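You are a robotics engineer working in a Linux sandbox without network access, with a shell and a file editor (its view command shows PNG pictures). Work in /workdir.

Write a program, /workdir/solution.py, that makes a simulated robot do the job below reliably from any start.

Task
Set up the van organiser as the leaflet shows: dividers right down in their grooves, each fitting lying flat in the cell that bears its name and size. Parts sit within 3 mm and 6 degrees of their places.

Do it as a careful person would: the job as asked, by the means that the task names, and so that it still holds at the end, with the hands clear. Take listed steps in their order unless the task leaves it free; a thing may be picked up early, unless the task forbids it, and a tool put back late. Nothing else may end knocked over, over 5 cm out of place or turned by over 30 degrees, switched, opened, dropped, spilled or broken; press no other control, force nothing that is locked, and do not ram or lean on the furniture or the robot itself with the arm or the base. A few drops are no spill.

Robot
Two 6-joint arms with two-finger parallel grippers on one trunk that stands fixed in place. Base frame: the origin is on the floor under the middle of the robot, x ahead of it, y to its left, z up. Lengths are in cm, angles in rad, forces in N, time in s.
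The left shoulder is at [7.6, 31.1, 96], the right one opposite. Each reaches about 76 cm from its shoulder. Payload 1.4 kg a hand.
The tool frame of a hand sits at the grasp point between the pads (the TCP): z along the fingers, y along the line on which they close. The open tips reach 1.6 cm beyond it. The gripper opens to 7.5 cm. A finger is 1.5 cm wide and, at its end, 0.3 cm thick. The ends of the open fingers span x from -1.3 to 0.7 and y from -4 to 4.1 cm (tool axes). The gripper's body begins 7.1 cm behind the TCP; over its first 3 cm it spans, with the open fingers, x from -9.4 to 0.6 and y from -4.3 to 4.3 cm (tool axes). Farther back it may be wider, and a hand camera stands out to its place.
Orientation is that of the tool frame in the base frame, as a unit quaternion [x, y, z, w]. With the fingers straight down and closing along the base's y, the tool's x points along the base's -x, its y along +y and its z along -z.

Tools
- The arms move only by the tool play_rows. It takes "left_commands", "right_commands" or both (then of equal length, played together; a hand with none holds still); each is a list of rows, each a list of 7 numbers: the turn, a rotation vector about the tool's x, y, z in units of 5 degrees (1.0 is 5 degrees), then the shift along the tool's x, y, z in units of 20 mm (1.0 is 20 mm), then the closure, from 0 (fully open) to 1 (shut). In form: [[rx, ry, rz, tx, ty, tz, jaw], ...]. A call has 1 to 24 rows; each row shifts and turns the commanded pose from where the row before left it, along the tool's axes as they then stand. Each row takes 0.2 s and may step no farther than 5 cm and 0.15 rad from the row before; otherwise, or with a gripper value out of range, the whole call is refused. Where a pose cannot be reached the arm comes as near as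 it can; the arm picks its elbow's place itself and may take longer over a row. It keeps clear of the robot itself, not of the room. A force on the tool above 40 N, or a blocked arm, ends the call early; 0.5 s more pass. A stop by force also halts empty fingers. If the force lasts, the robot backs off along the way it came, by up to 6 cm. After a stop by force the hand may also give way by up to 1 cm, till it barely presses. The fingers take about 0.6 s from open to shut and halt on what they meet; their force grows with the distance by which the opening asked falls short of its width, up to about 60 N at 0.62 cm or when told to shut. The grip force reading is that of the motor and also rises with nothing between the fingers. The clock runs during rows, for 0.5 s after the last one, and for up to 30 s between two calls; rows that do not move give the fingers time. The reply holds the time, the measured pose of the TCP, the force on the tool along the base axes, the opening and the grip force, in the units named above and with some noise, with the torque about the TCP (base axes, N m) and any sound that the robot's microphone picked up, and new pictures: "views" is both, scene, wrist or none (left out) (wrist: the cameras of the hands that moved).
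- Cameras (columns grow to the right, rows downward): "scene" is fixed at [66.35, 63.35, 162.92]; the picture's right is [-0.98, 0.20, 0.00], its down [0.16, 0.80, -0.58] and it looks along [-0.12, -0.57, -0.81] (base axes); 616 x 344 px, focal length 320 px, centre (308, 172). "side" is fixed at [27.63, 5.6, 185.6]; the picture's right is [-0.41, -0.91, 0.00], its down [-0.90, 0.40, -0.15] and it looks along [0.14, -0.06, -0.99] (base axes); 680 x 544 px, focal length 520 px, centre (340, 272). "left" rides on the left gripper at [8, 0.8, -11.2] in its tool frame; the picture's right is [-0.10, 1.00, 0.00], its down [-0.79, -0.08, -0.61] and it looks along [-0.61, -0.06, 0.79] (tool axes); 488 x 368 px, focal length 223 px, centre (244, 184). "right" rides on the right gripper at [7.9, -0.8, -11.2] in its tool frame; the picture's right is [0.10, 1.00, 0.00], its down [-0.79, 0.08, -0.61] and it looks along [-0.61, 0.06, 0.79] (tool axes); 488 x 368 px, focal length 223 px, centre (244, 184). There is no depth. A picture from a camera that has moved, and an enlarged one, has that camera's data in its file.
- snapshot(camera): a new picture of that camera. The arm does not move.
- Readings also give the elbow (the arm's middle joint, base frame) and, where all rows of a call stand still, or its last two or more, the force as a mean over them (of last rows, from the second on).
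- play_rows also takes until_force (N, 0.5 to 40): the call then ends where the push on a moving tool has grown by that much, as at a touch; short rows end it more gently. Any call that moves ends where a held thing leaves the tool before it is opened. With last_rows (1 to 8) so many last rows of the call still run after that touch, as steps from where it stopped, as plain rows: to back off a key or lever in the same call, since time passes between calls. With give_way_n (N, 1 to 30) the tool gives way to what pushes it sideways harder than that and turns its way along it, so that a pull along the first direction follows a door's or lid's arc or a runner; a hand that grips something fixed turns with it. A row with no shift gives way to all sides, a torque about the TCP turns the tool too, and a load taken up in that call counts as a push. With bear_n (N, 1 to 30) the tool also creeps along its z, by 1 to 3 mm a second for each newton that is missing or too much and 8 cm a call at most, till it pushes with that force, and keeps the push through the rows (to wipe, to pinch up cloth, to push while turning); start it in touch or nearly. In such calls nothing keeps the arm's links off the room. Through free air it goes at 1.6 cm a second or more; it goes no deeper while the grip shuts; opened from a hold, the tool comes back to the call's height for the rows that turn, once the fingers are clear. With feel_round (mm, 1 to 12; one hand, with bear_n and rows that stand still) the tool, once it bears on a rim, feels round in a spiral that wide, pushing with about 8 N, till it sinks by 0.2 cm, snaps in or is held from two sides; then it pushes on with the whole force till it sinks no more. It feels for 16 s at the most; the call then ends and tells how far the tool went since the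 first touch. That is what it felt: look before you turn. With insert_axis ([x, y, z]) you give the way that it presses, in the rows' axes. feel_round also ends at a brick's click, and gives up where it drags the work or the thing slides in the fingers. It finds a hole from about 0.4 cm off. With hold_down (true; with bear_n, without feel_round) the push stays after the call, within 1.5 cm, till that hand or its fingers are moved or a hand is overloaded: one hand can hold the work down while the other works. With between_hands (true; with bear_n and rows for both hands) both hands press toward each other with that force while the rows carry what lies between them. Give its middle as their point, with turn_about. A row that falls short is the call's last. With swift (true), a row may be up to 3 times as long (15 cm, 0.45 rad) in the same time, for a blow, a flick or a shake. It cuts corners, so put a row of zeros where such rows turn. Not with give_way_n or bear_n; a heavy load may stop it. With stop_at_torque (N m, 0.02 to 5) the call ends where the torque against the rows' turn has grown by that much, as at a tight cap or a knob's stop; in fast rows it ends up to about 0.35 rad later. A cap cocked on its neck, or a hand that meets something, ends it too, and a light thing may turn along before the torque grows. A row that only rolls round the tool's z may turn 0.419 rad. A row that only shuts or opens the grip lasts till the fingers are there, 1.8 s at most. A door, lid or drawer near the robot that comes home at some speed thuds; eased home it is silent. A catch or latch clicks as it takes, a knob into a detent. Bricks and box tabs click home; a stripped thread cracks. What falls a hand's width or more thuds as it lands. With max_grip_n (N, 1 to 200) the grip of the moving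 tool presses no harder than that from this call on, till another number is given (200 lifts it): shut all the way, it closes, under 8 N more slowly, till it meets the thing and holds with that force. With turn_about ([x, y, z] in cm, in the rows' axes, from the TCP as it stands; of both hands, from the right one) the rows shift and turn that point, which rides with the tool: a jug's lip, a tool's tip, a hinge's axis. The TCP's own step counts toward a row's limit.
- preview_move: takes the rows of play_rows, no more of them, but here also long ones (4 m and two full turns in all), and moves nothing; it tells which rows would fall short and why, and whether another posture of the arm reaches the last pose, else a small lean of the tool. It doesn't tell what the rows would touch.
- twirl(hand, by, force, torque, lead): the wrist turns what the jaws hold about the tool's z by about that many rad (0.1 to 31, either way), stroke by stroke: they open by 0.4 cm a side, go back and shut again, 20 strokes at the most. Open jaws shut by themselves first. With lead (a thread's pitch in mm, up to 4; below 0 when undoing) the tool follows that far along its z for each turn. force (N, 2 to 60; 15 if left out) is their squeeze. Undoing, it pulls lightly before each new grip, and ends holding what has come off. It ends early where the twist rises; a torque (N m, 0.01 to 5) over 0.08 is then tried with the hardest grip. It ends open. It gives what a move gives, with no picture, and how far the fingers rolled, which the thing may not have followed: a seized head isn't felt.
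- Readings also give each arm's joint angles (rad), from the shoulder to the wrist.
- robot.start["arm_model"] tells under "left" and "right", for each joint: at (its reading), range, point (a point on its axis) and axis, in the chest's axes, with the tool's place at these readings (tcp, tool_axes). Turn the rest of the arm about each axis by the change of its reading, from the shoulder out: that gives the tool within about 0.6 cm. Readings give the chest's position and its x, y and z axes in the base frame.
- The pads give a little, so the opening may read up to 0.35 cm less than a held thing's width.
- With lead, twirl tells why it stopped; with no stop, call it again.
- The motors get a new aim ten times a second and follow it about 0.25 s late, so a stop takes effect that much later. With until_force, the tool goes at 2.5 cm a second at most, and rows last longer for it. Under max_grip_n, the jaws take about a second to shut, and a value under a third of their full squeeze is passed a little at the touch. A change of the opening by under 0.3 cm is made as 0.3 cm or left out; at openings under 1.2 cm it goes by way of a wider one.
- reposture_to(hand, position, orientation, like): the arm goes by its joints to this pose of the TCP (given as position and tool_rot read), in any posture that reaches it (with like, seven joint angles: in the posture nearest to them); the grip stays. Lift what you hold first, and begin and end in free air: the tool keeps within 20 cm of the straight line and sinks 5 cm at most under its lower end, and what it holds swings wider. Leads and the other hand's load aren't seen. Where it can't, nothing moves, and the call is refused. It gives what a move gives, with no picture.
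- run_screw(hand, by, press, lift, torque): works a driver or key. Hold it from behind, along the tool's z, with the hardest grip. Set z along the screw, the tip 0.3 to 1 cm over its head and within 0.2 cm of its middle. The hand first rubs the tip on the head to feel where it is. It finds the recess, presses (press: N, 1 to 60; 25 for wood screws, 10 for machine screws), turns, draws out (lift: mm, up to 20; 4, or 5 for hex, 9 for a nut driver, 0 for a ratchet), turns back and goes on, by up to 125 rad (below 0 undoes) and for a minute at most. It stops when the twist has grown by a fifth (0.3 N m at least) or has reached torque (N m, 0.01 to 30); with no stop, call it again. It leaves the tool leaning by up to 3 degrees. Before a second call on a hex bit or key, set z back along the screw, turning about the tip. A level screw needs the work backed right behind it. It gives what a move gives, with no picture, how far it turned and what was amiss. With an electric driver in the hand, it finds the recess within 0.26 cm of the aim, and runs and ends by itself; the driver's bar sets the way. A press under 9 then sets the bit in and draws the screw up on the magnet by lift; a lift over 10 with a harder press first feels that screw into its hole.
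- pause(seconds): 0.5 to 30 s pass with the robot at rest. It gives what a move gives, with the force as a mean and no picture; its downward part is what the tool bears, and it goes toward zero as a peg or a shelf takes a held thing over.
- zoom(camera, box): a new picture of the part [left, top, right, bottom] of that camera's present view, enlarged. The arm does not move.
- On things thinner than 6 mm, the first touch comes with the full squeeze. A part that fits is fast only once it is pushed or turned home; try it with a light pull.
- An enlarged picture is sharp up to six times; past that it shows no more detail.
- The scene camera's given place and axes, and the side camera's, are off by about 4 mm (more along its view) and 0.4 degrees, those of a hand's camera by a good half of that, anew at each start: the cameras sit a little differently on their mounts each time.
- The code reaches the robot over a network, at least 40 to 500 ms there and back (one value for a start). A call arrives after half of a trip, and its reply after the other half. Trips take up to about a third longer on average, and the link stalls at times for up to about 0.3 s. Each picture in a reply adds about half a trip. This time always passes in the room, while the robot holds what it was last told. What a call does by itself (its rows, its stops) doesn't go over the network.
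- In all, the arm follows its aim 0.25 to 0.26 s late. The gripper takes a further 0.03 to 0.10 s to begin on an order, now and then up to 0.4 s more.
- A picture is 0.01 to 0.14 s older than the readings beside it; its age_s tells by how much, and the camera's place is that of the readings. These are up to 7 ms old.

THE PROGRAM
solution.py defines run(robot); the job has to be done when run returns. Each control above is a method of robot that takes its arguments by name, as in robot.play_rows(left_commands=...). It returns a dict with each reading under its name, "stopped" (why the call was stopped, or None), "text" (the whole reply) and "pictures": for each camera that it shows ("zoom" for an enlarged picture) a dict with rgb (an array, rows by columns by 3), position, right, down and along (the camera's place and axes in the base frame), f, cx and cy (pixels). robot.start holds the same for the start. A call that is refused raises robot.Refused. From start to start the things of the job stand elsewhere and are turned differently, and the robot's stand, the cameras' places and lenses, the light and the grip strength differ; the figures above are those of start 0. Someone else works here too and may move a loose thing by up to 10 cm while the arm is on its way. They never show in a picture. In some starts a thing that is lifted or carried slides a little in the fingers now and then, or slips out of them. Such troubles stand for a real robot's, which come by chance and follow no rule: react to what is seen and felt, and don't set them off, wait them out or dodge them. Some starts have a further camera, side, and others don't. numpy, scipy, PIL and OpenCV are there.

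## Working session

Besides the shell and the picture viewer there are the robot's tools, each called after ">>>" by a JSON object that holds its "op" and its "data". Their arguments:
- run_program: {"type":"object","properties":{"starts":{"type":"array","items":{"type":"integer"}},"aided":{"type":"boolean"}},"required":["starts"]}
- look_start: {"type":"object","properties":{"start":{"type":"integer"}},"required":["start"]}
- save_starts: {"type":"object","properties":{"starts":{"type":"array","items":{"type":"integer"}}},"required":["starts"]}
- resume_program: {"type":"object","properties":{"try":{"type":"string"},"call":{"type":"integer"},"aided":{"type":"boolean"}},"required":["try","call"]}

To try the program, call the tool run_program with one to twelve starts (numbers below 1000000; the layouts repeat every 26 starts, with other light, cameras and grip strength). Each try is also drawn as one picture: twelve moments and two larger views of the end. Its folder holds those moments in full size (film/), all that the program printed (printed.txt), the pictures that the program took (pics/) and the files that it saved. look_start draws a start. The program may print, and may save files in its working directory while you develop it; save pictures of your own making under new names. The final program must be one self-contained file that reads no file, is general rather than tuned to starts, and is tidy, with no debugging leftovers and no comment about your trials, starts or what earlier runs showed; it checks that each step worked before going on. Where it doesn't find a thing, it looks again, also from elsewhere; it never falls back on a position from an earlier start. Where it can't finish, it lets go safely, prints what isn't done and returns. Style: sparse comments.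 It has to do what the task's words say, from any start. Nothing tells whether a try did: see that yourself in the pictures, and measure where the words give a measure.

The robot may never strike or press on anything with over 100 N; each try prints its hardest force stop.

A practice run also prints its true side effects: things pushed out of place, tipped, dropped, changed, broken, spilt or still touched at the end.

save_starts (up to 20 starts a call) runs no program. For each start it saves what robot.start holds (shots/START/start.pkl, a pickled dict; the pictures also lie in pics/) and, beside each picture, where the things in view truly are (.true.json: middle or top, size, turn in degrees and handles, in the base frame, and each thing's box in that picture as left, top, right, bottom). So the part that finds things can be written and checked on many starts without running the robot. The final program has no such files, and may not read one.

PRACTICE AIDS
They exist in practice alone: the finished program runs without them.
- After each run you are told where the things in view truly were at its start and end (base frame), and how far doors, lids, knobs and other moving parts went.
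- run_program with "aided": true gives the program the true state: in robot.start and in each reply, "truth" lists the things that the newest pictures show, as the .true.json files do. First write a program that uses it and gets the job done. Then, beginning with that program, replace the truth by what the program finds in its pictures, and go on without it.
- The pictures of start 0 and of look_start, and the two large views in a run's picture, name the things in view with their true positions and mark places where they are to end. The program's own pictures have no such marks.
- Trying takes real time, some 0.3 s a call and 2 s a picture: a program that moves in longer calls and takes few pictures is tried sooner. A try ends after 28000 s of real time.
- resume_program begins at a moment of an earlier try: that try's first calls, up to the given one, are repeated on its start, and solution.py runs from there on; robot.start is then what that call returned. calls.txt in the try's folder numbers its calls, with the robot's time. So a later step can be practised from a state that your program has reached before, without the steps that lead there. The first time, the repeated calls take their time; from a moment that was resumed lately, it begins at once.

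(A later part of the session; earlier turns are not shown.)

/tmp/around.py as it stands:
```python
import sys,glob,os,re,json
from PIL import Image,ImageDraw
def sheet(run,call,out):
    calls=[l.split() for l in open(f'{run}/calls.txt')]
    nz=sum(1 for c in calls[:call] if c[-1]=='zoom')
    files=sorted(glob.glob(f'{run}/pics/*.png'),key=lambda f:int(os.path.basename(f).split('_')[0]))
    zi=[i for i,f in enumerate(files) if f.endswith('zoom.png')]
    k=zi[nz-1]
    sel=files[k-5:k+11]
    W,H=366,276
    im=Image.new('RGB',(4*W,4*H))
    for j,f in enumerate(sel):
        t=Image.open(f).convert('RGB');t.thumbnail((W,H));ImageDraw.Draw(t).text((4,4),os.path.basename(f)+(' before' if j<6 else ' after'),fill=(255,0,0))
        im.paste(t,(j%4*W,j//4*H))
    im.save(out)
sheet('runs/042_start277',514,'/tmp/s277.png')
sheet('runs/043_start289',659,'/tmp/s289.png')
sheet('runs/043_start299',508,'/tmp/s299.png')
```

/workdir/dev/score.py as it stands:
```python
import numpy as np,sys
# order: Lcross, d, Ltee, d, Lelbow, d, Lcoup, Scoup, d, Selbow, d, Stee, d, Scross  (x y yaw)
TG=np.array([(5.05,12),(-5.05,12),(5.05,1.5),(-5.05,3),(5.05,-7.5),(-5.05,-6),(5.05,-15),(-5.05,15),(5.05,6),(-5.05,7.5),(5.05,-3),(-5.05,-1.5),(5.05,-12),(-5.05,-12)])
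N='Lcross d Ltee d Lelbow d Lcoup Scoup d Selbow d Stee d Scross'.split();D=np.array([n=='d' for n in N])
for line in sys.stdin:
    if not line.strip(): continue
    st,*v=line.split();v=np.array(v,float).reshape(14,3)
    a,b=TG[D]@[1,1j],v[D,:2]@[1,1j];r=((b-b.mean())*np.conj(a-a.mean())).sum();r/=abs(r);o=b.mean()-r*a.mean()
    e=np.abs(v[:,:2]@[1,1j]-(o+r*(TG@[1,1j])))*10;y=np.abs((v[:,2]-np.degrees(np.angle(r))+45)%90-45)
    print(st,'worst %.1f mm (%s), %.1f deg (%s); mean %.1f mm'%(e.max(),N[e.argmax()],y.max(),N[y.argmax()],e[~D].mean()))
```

View /tmp/s277.png

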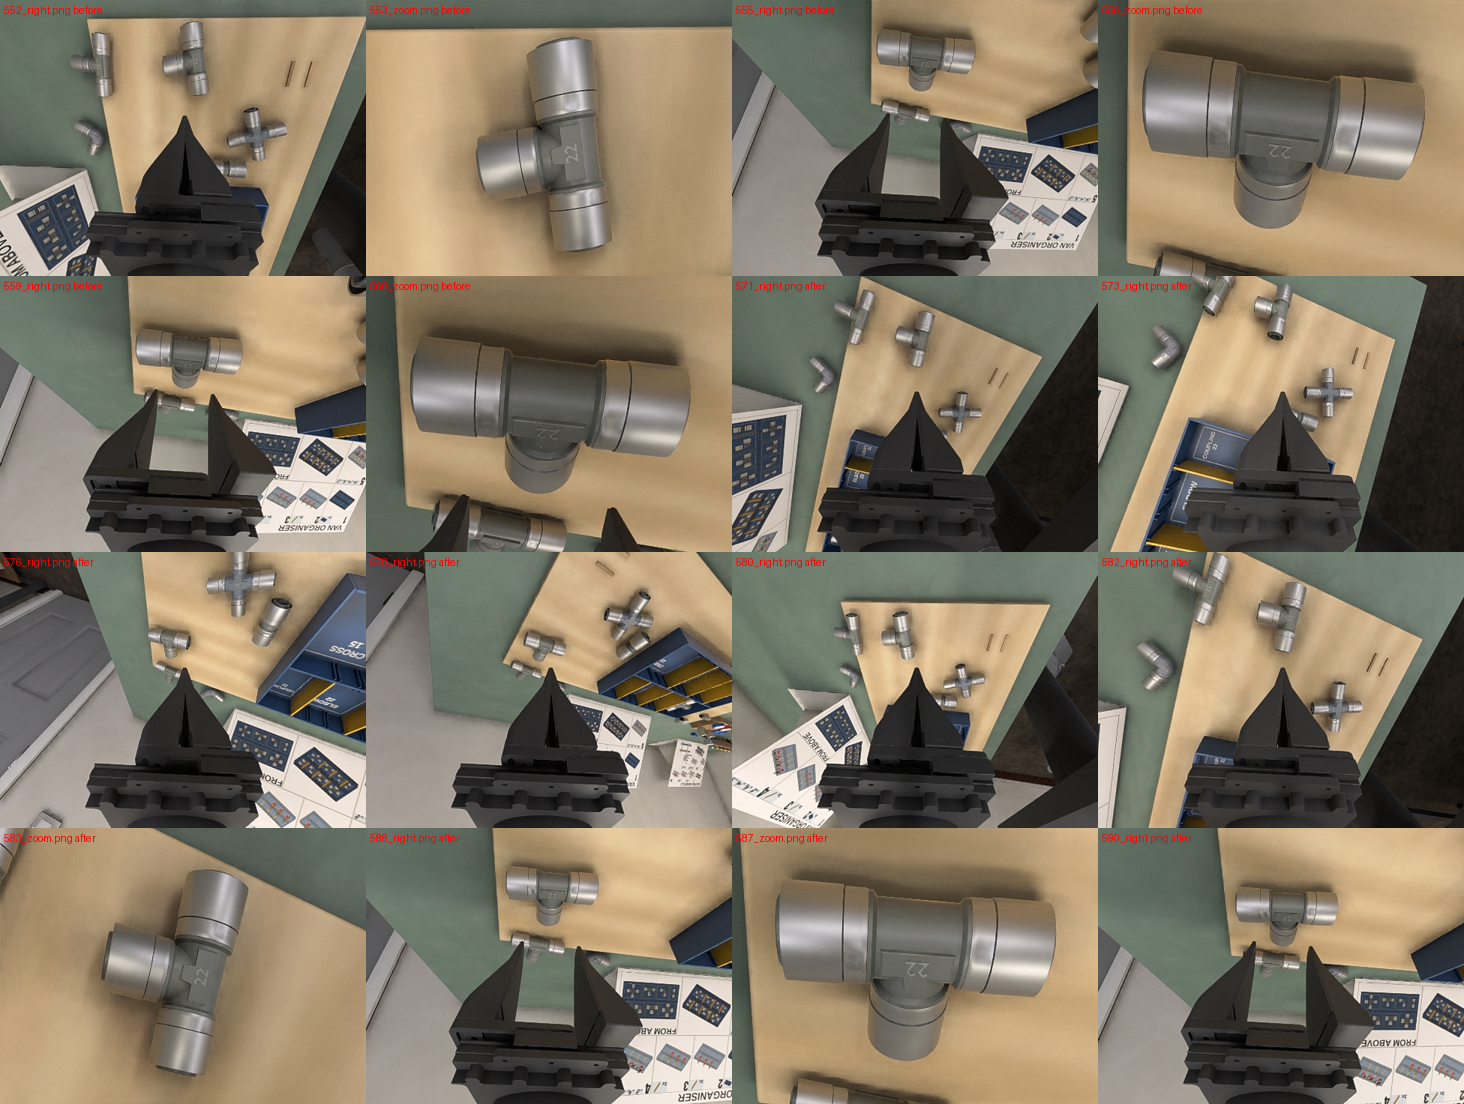

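View /tmp/s289.png

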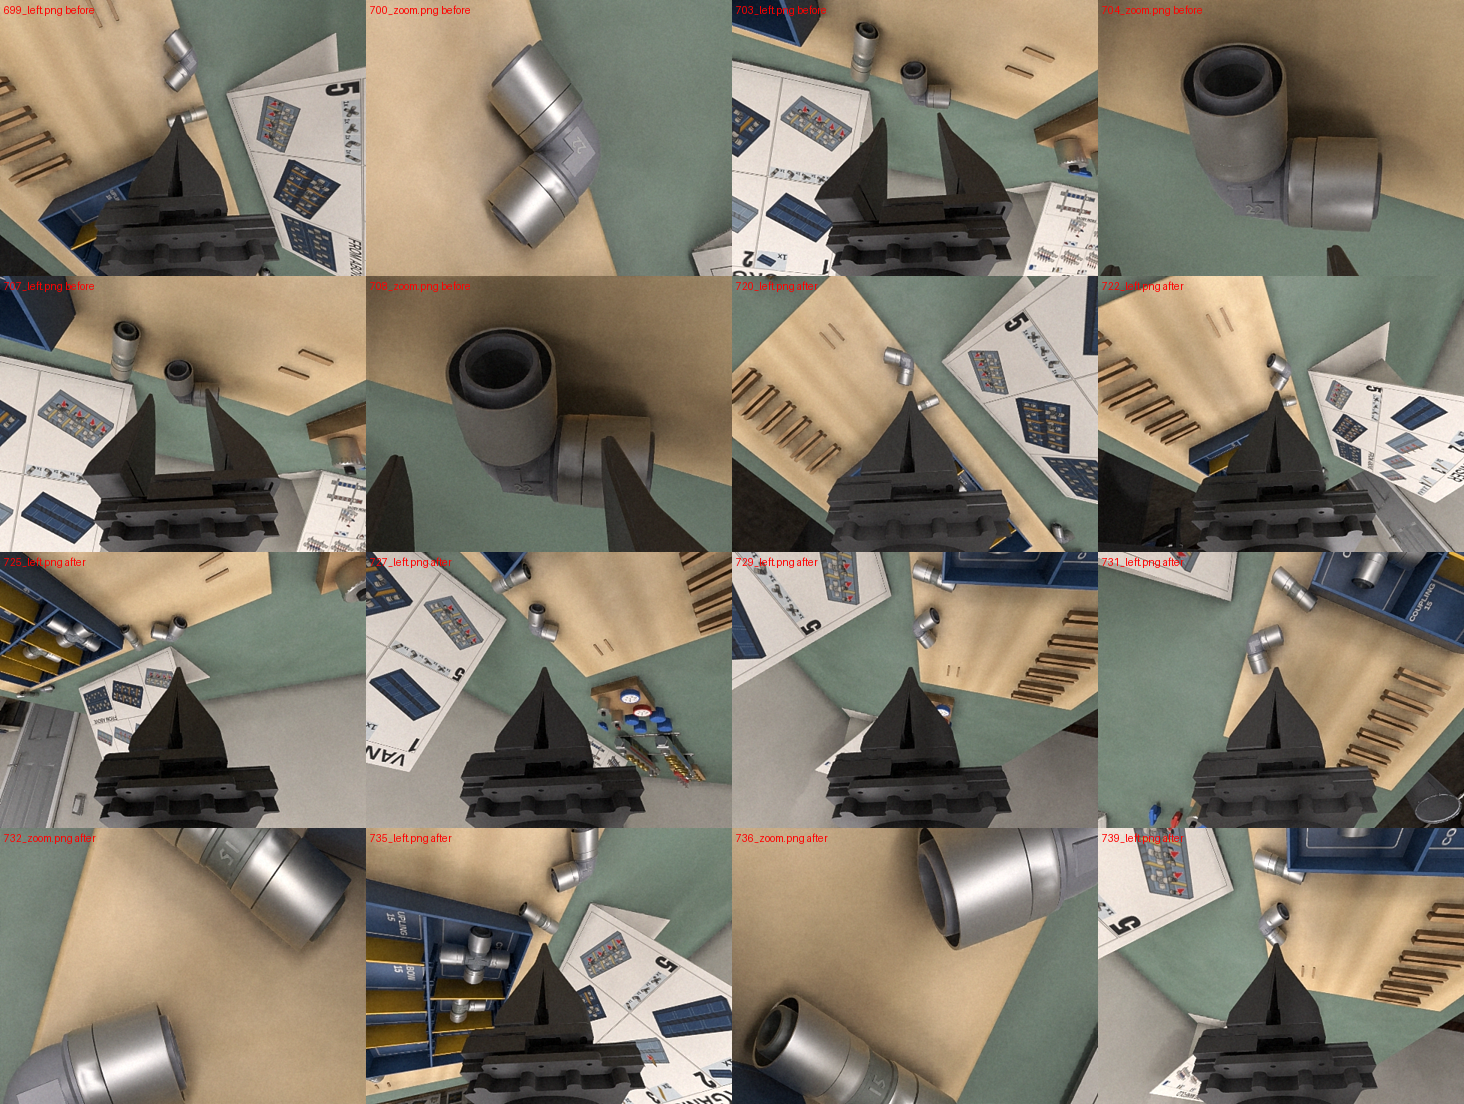

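View /tmp/s299.png

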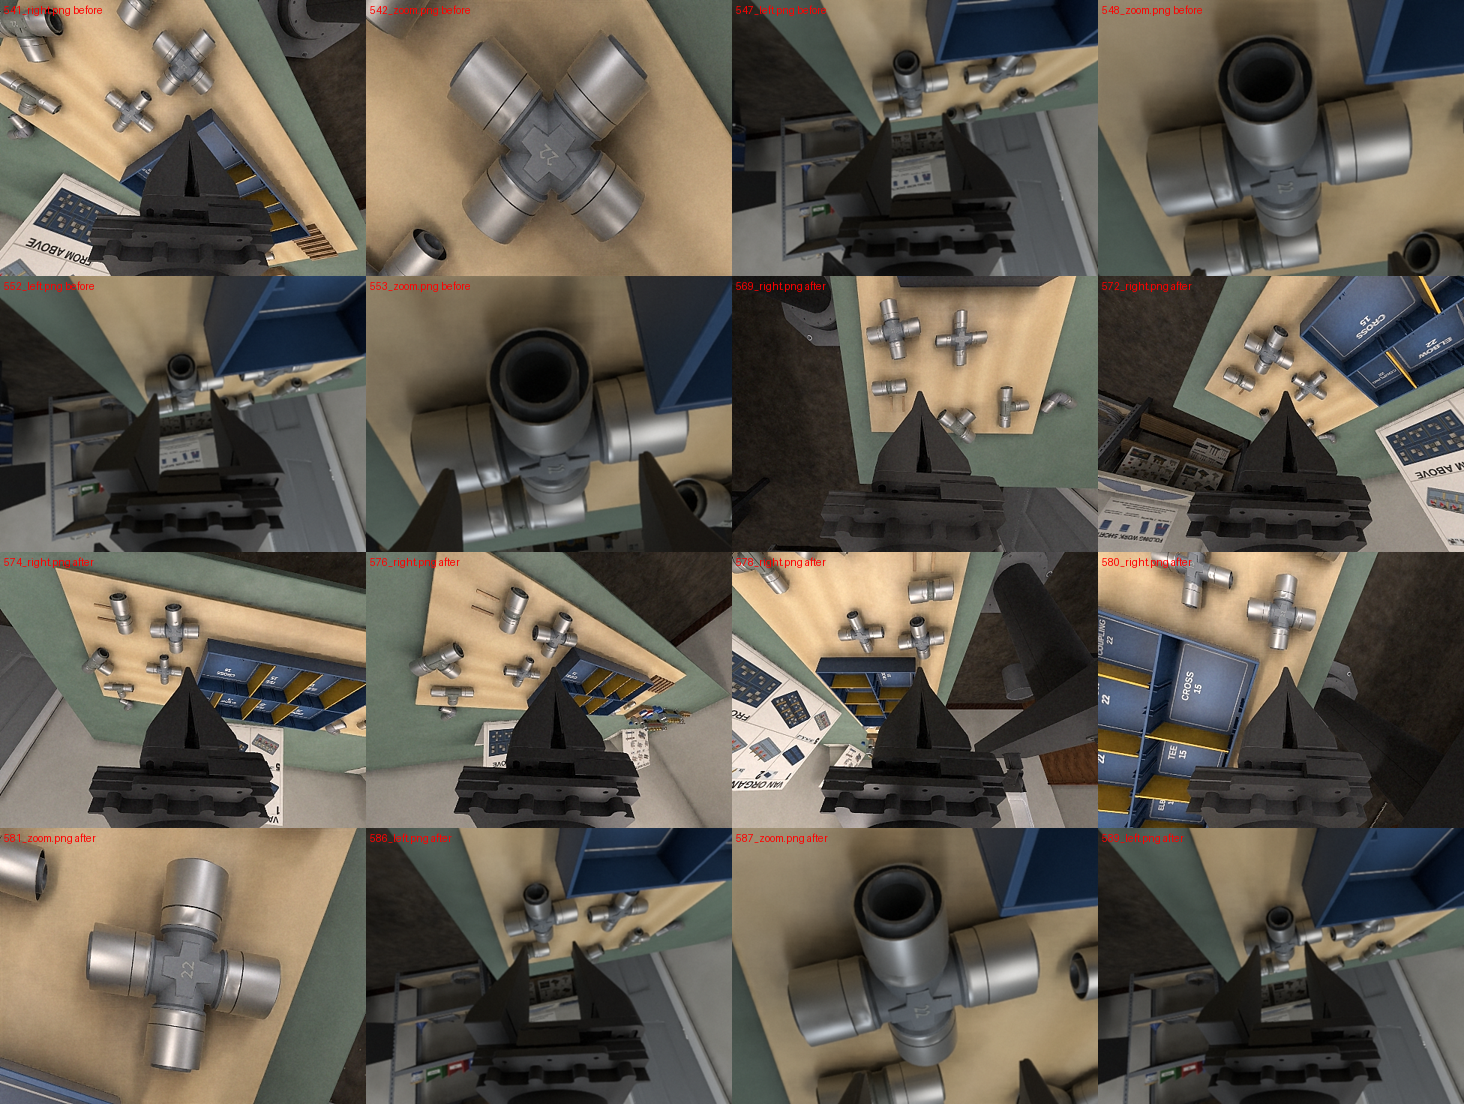

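>>> {"op": "run_program", "data": {"starts": [310,311]}}

```text
start 310: the program ran to its end; ended at 2351 s after 1170 calls; force stops 0; side effects: none; picture: runs/044_start310/film.png
truly, at the start (base frame, cm): large cross middle [38.4, -14.0, 74.1], turned -7.0 degrees; yellow divider middle [47.8, 32.0, 75.0], turned -90.0 degrees; large tee middle [54.1, -51.8, 73.8], turned -113.0 degrees; yellow divider middle [47.8, 28.6, 75.0], turned -90.0 degrees; large elbow middle [66.9, 16.8, 74.5], turned -60.0 degrees; yellow divider middle [47.8, 25.2, 75.0], turned -90.0 degrees; large coupling middle [39.6, -42.2, 74.5], turned 94.0 degrees; small coupling middle [75.1, 20.2, 73.0], turned -20.0 degrees; yellow divider middle [47.8, 21.8, 75.0], turned -90.0 degrees; small elbow middle [75.0, -40.5, 73.0], turned 179.0 degrees; yellow divider middle [47.8, 18.4, 75.0], turned -90.0 degrees; small tee middle [66.2, -37.6, 74.2], turned -1.0 degrees; yellow divider middle [47.8, 15.0, 75.0], turned -90.0 degrees; small cross middle [54.7, -36.5, 74.2], turned -19.0 degrees; van organiser middle [56.3, -8.0, 75.2], turned -90.0 degrees; organiser kit board middle [55.3, -8.0, 73.2], turned -90.0 degrees
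truly, at the end (base frame, cm): large cross middle [61.0, 4.2, 74.9], turned 1.0 degrees; yellow divider middle [51.0, 4.1, 75.4], turned -89.0 degrees; large tee middle [61.3, -6.3, 74.9], turned -88.0 degrees; yellow divider middle [51.2, -4.9, 75.4], turned -89.0 degrees; large elbow middle [61.5, -15.2, 74.9], turned -88.0 degrees; yellow divider middle [51.4, -13.9, 75.4], turned -88.0 degrees; large coupling middle [61.7, -22.6, 74.9], turned -178.0 degrees; small coupling middle [50.8, 7.0, 74.6], turned 1.0 degrees; yellow divider middle [61.3, -1.7, 75.4], turned -89.0 degrees; small elbow middle [51.1, -0.5, 74.6], turned -89.0 degrees; yellow divider middle [61.5, -10.7, 75.4], turned -89.0 degrees; small tee middle [51.4, -9.3, 74.6], turned -89.0 degrees; yellow divider middle [61.7, -19.6, 75.4], turned -89.0 degrees; small cross middle [51.6, -19.8, 74.6], turned 1.0 degrees
All dividers and fittings are in place.

start 311: the program ran to its end; ended at 2281 s after 1129 calls; force stops 0; side effects: none; picture: runs/044_start311/film.png
truly, at the start (base frame, cm): large cross middle [42.0, -40.0, 74.5], turned -99.0 degrees; yellow divider middle [47.8, 32.0, 75.0], turned -90.0 degrees; large tee middle [66.1, -48.1, 74.5], turned 159.0 degrees; yellow divider middle [47.8, 28.6, 75.0], turned -90.0 degrees; large elbow middle [71.3, 20.6, 74.0], turned -169.0 degrees; yellow divider middle [47.8, 25.2, 75.0], turned -90.0 degrees; large coupling middle [42.1, -55.9, 73.3], turned 173.0 degrees; small coupling middle [63.8, 28.5, 74.2], turned -90.0 degrees; yellow divider middle [47.8, 21.8, 75.0], turned -90.0 degrees; small elbow middle [75.8, -34.7, 73.0], turned -11.0 degrees; yellow divider middle [47.8, 18.4, 75.0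], turned -90.0 degrees; small tee middle [65.3, -31.5, 74.2], turned -3.0 degrees; yellow divider middle [47.8, 15.0, 75.0], turned -90.0 degrees; small cross middle [55.3, -33.5, 74.2], turned -85.0 degrees; van organiser middle [56.3, -8.0, 75.2], turned -90.0 degrees; organiser kit board middle [55.3, -8.0, 73.2], turned -90.0 degrees
truly, at the end (base frame, cm): large cross middle [60.6, 3.9, 74.9], turned 1.0 degrees; yellow divider middle [50.4, 3.7, 75.4], turned -89.0 degrees; large tee middle [60.7, -6.5, 74.9], turned -88.0 degrees; yellow divider middle [50.5, -5.3, 75.4], turned -89.0 degrees; large elbow middle [60.9, -15.6, 74.9], turned -88.0 degrees; yellow divider middle [50.7, -14.3, 75.4], turned -89.0 degrees; large coupling middle [61.1, -23.0, 74.9], turned -179.0 degrees; small coupling middle [50.2, 6.8, 74.6], turned -179.0 degrees; yellow divider middle [60.6, -2.0, 75.4], turned -89.0 degrees; small elbow middle [50.5, -0.7, 74.6], turned -87.0 degrees; yellow divider middle [60.8, -11.0, 75.4], turned -89.0 degrees; small tee middle [50.8, -9.7, 74.6], turned -89.0 degrees; yellow divider middle [61.0, -20.0, 75.4], turned -89.0 degrees; small cross middle [50.9, -20.2, 74.6], turned -89.0 degrees
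All dividers and fittings are in place.
```

```bash
cd /workdir; python3 dev/score.py <<'E'
310 61.0 4.2 1 51.0 4.1 -89 61.3 -6.3 -88 51.2 -4.9 -89 61.5 -15.2 -88 51.4 -13.9 -88 61.7 -22.6 -178 50.8 7.0 1 61.3 -1.7 -89 51.1 -0.5 -89 61.5 -10.7 -89 51.4 -9.3 -89 61.7 -19.6 -89 51.6 -19.8 1
311 60.6 3.9 1 50.4 3.7 -89 60.7 -6.5 -88 50.5 -5.3 -89 60.9 -15.6 -88 50.7 -14.3 -89 61.1 -23.0 -179 50.2 6.8 -179 60.6 -2.0 -89 50.5 -0.7 -87 60.8 -11.0 -89 50.8 -9.7 -89 61.0 -20.0 -89 50.9 -20.2 -89
E
for d in runs/044_*; do echo "$d: $(grep reposture_to $d/calls.txt | awk '{printf "%s(%s) ", $1, $2}')"; done
cmp solution.py dev/solution_042.py && cmp solution.py runs/044_start311/solution.py && echo "solution.py is the version that was tried"
grep -nE "open\(|truth|pickle|imwrite|\.save\(|np\.load" solution.py; grep -n "^import\|^from" solution.py
```

```text
310 worst 1.8 mm (Lcross), 0.6 deg (Lcoup); mean 1.2 mm
311 worst 1.8 mm (Lcross), 1.7 deg (Selbow); mean 0.9 mm
runs/044_start310: 1(4.4) 29(80.7) 868(1723.8) 869(1724.9) 
runs/044_start311: 1(4.6) 29(81.3) 
solution.py is the version that was tried
5:import collections
6:import contextlib
7:import functools
8:import itertools
10:import cv2
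11:import numpy as np
12:from scipy.ndimage import gaussian_filter, gaussian_filter1d
13:from scipy.optimize import linear_sum_assignment
14:from scipy.spatial.transform import Rotation
```

View /workdir/runs/044_start311/film.png

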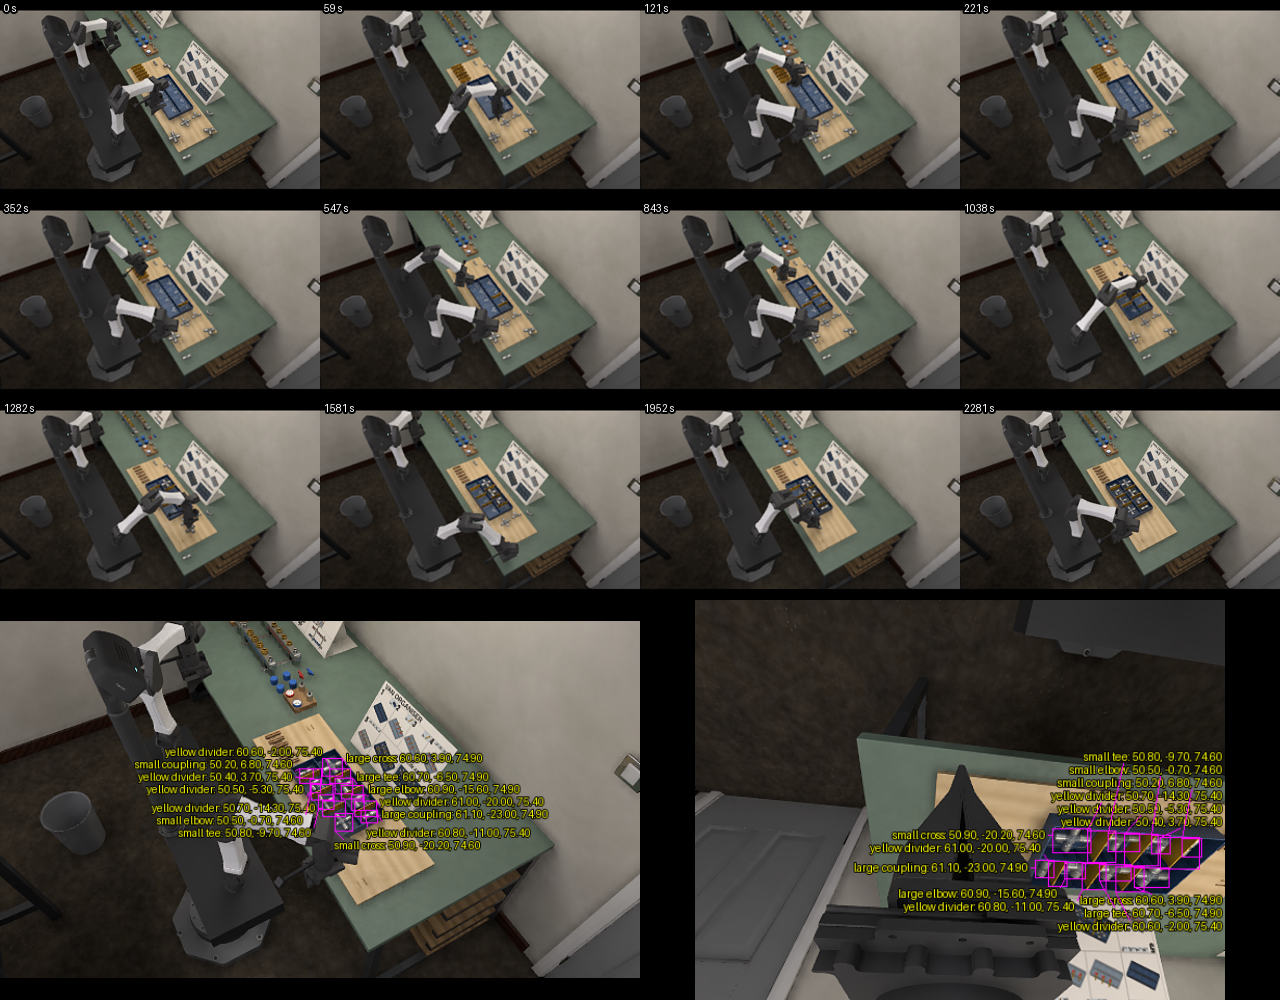

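```bash
cd /workdir; sed -i '/^sheet(/d' /tmp/around.py; echo "sheet('runs/044_start310',868,'/tmp/s310.png')" >> /tmp/around.py; python3 /tmp/around.py; sed -n 855,874p runs/044_start310/calls.txt | tr '\n' '|'
```

```text
855 1702.4 s play_rows|856 1703.5 s play_rows|857 1704.1 s zoom|858 1708.8 s play_rows|859 1709.8 s play_rows|860 1710.5 s zoom|861 1713.0 s play_rows|862 1714.0 s play_rows|863 1715.1 s play_rows|864 1715.7 s zoom|865 1718.6 s play_rows|866 1720.1 s play_rows|867 1722.7 s play_rows|868 1723.8 s reposture_to|869 1724.9 s reposture_to|870 1726.3 s play_rows|871 1728.0 s play_rows|872 1733.7 s play_rows|873 1736.6 s play_rows|874 1737.6 s play_rows|
```

View /tmp/s310.png

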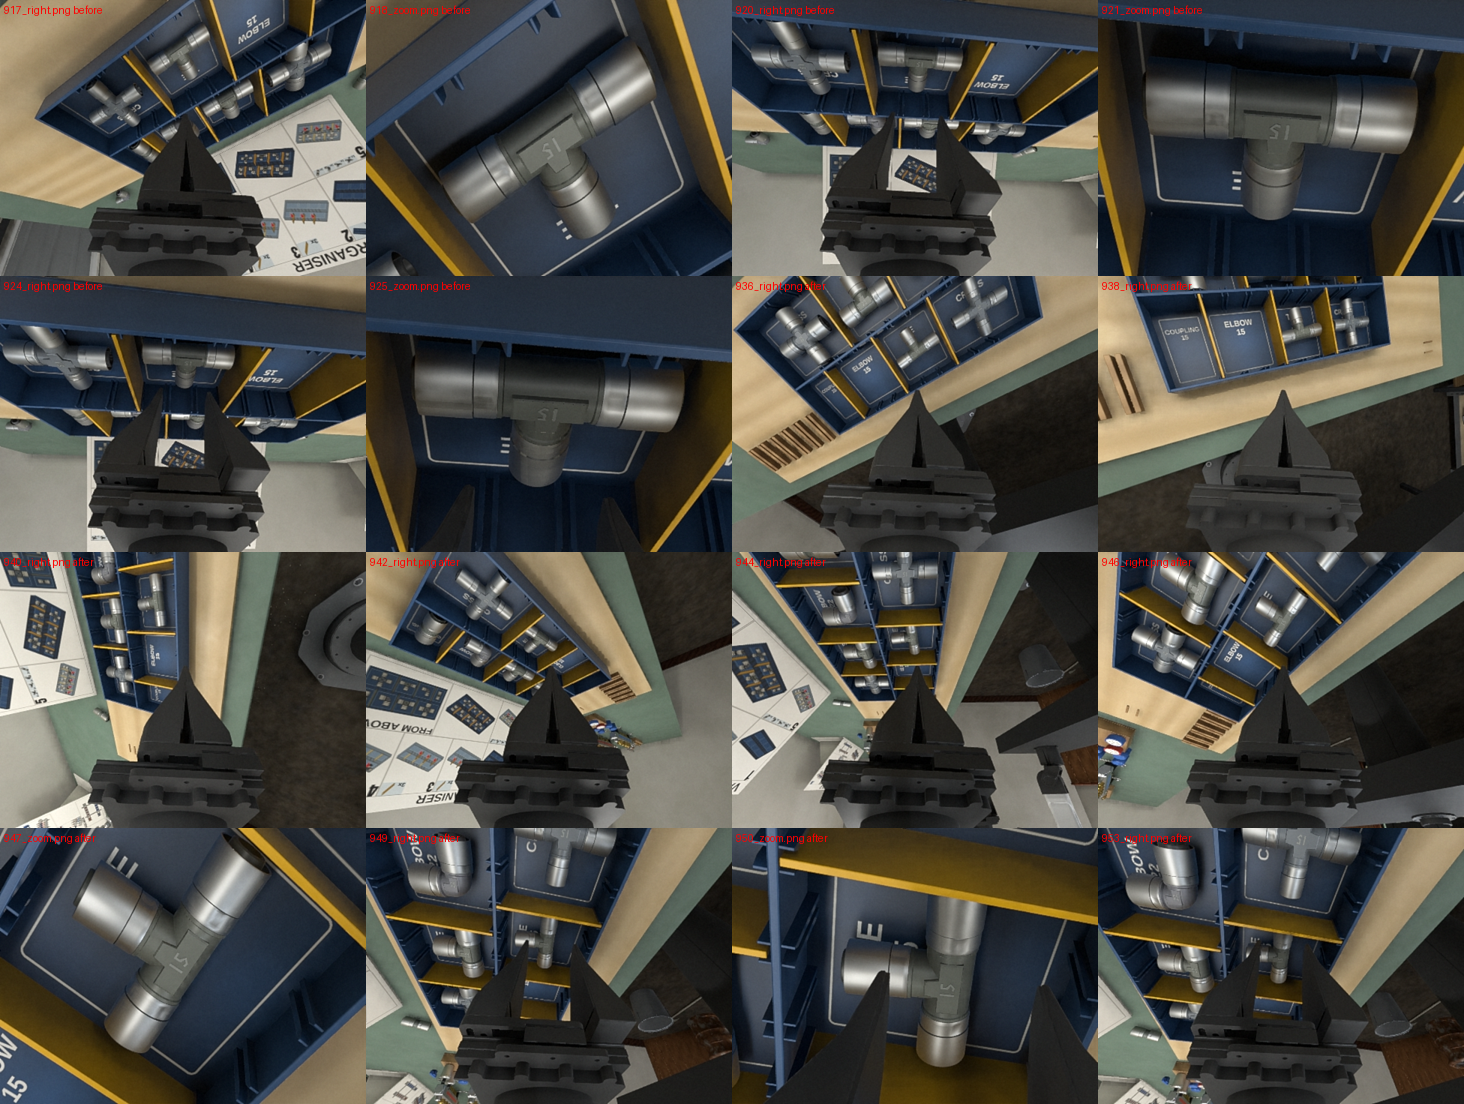

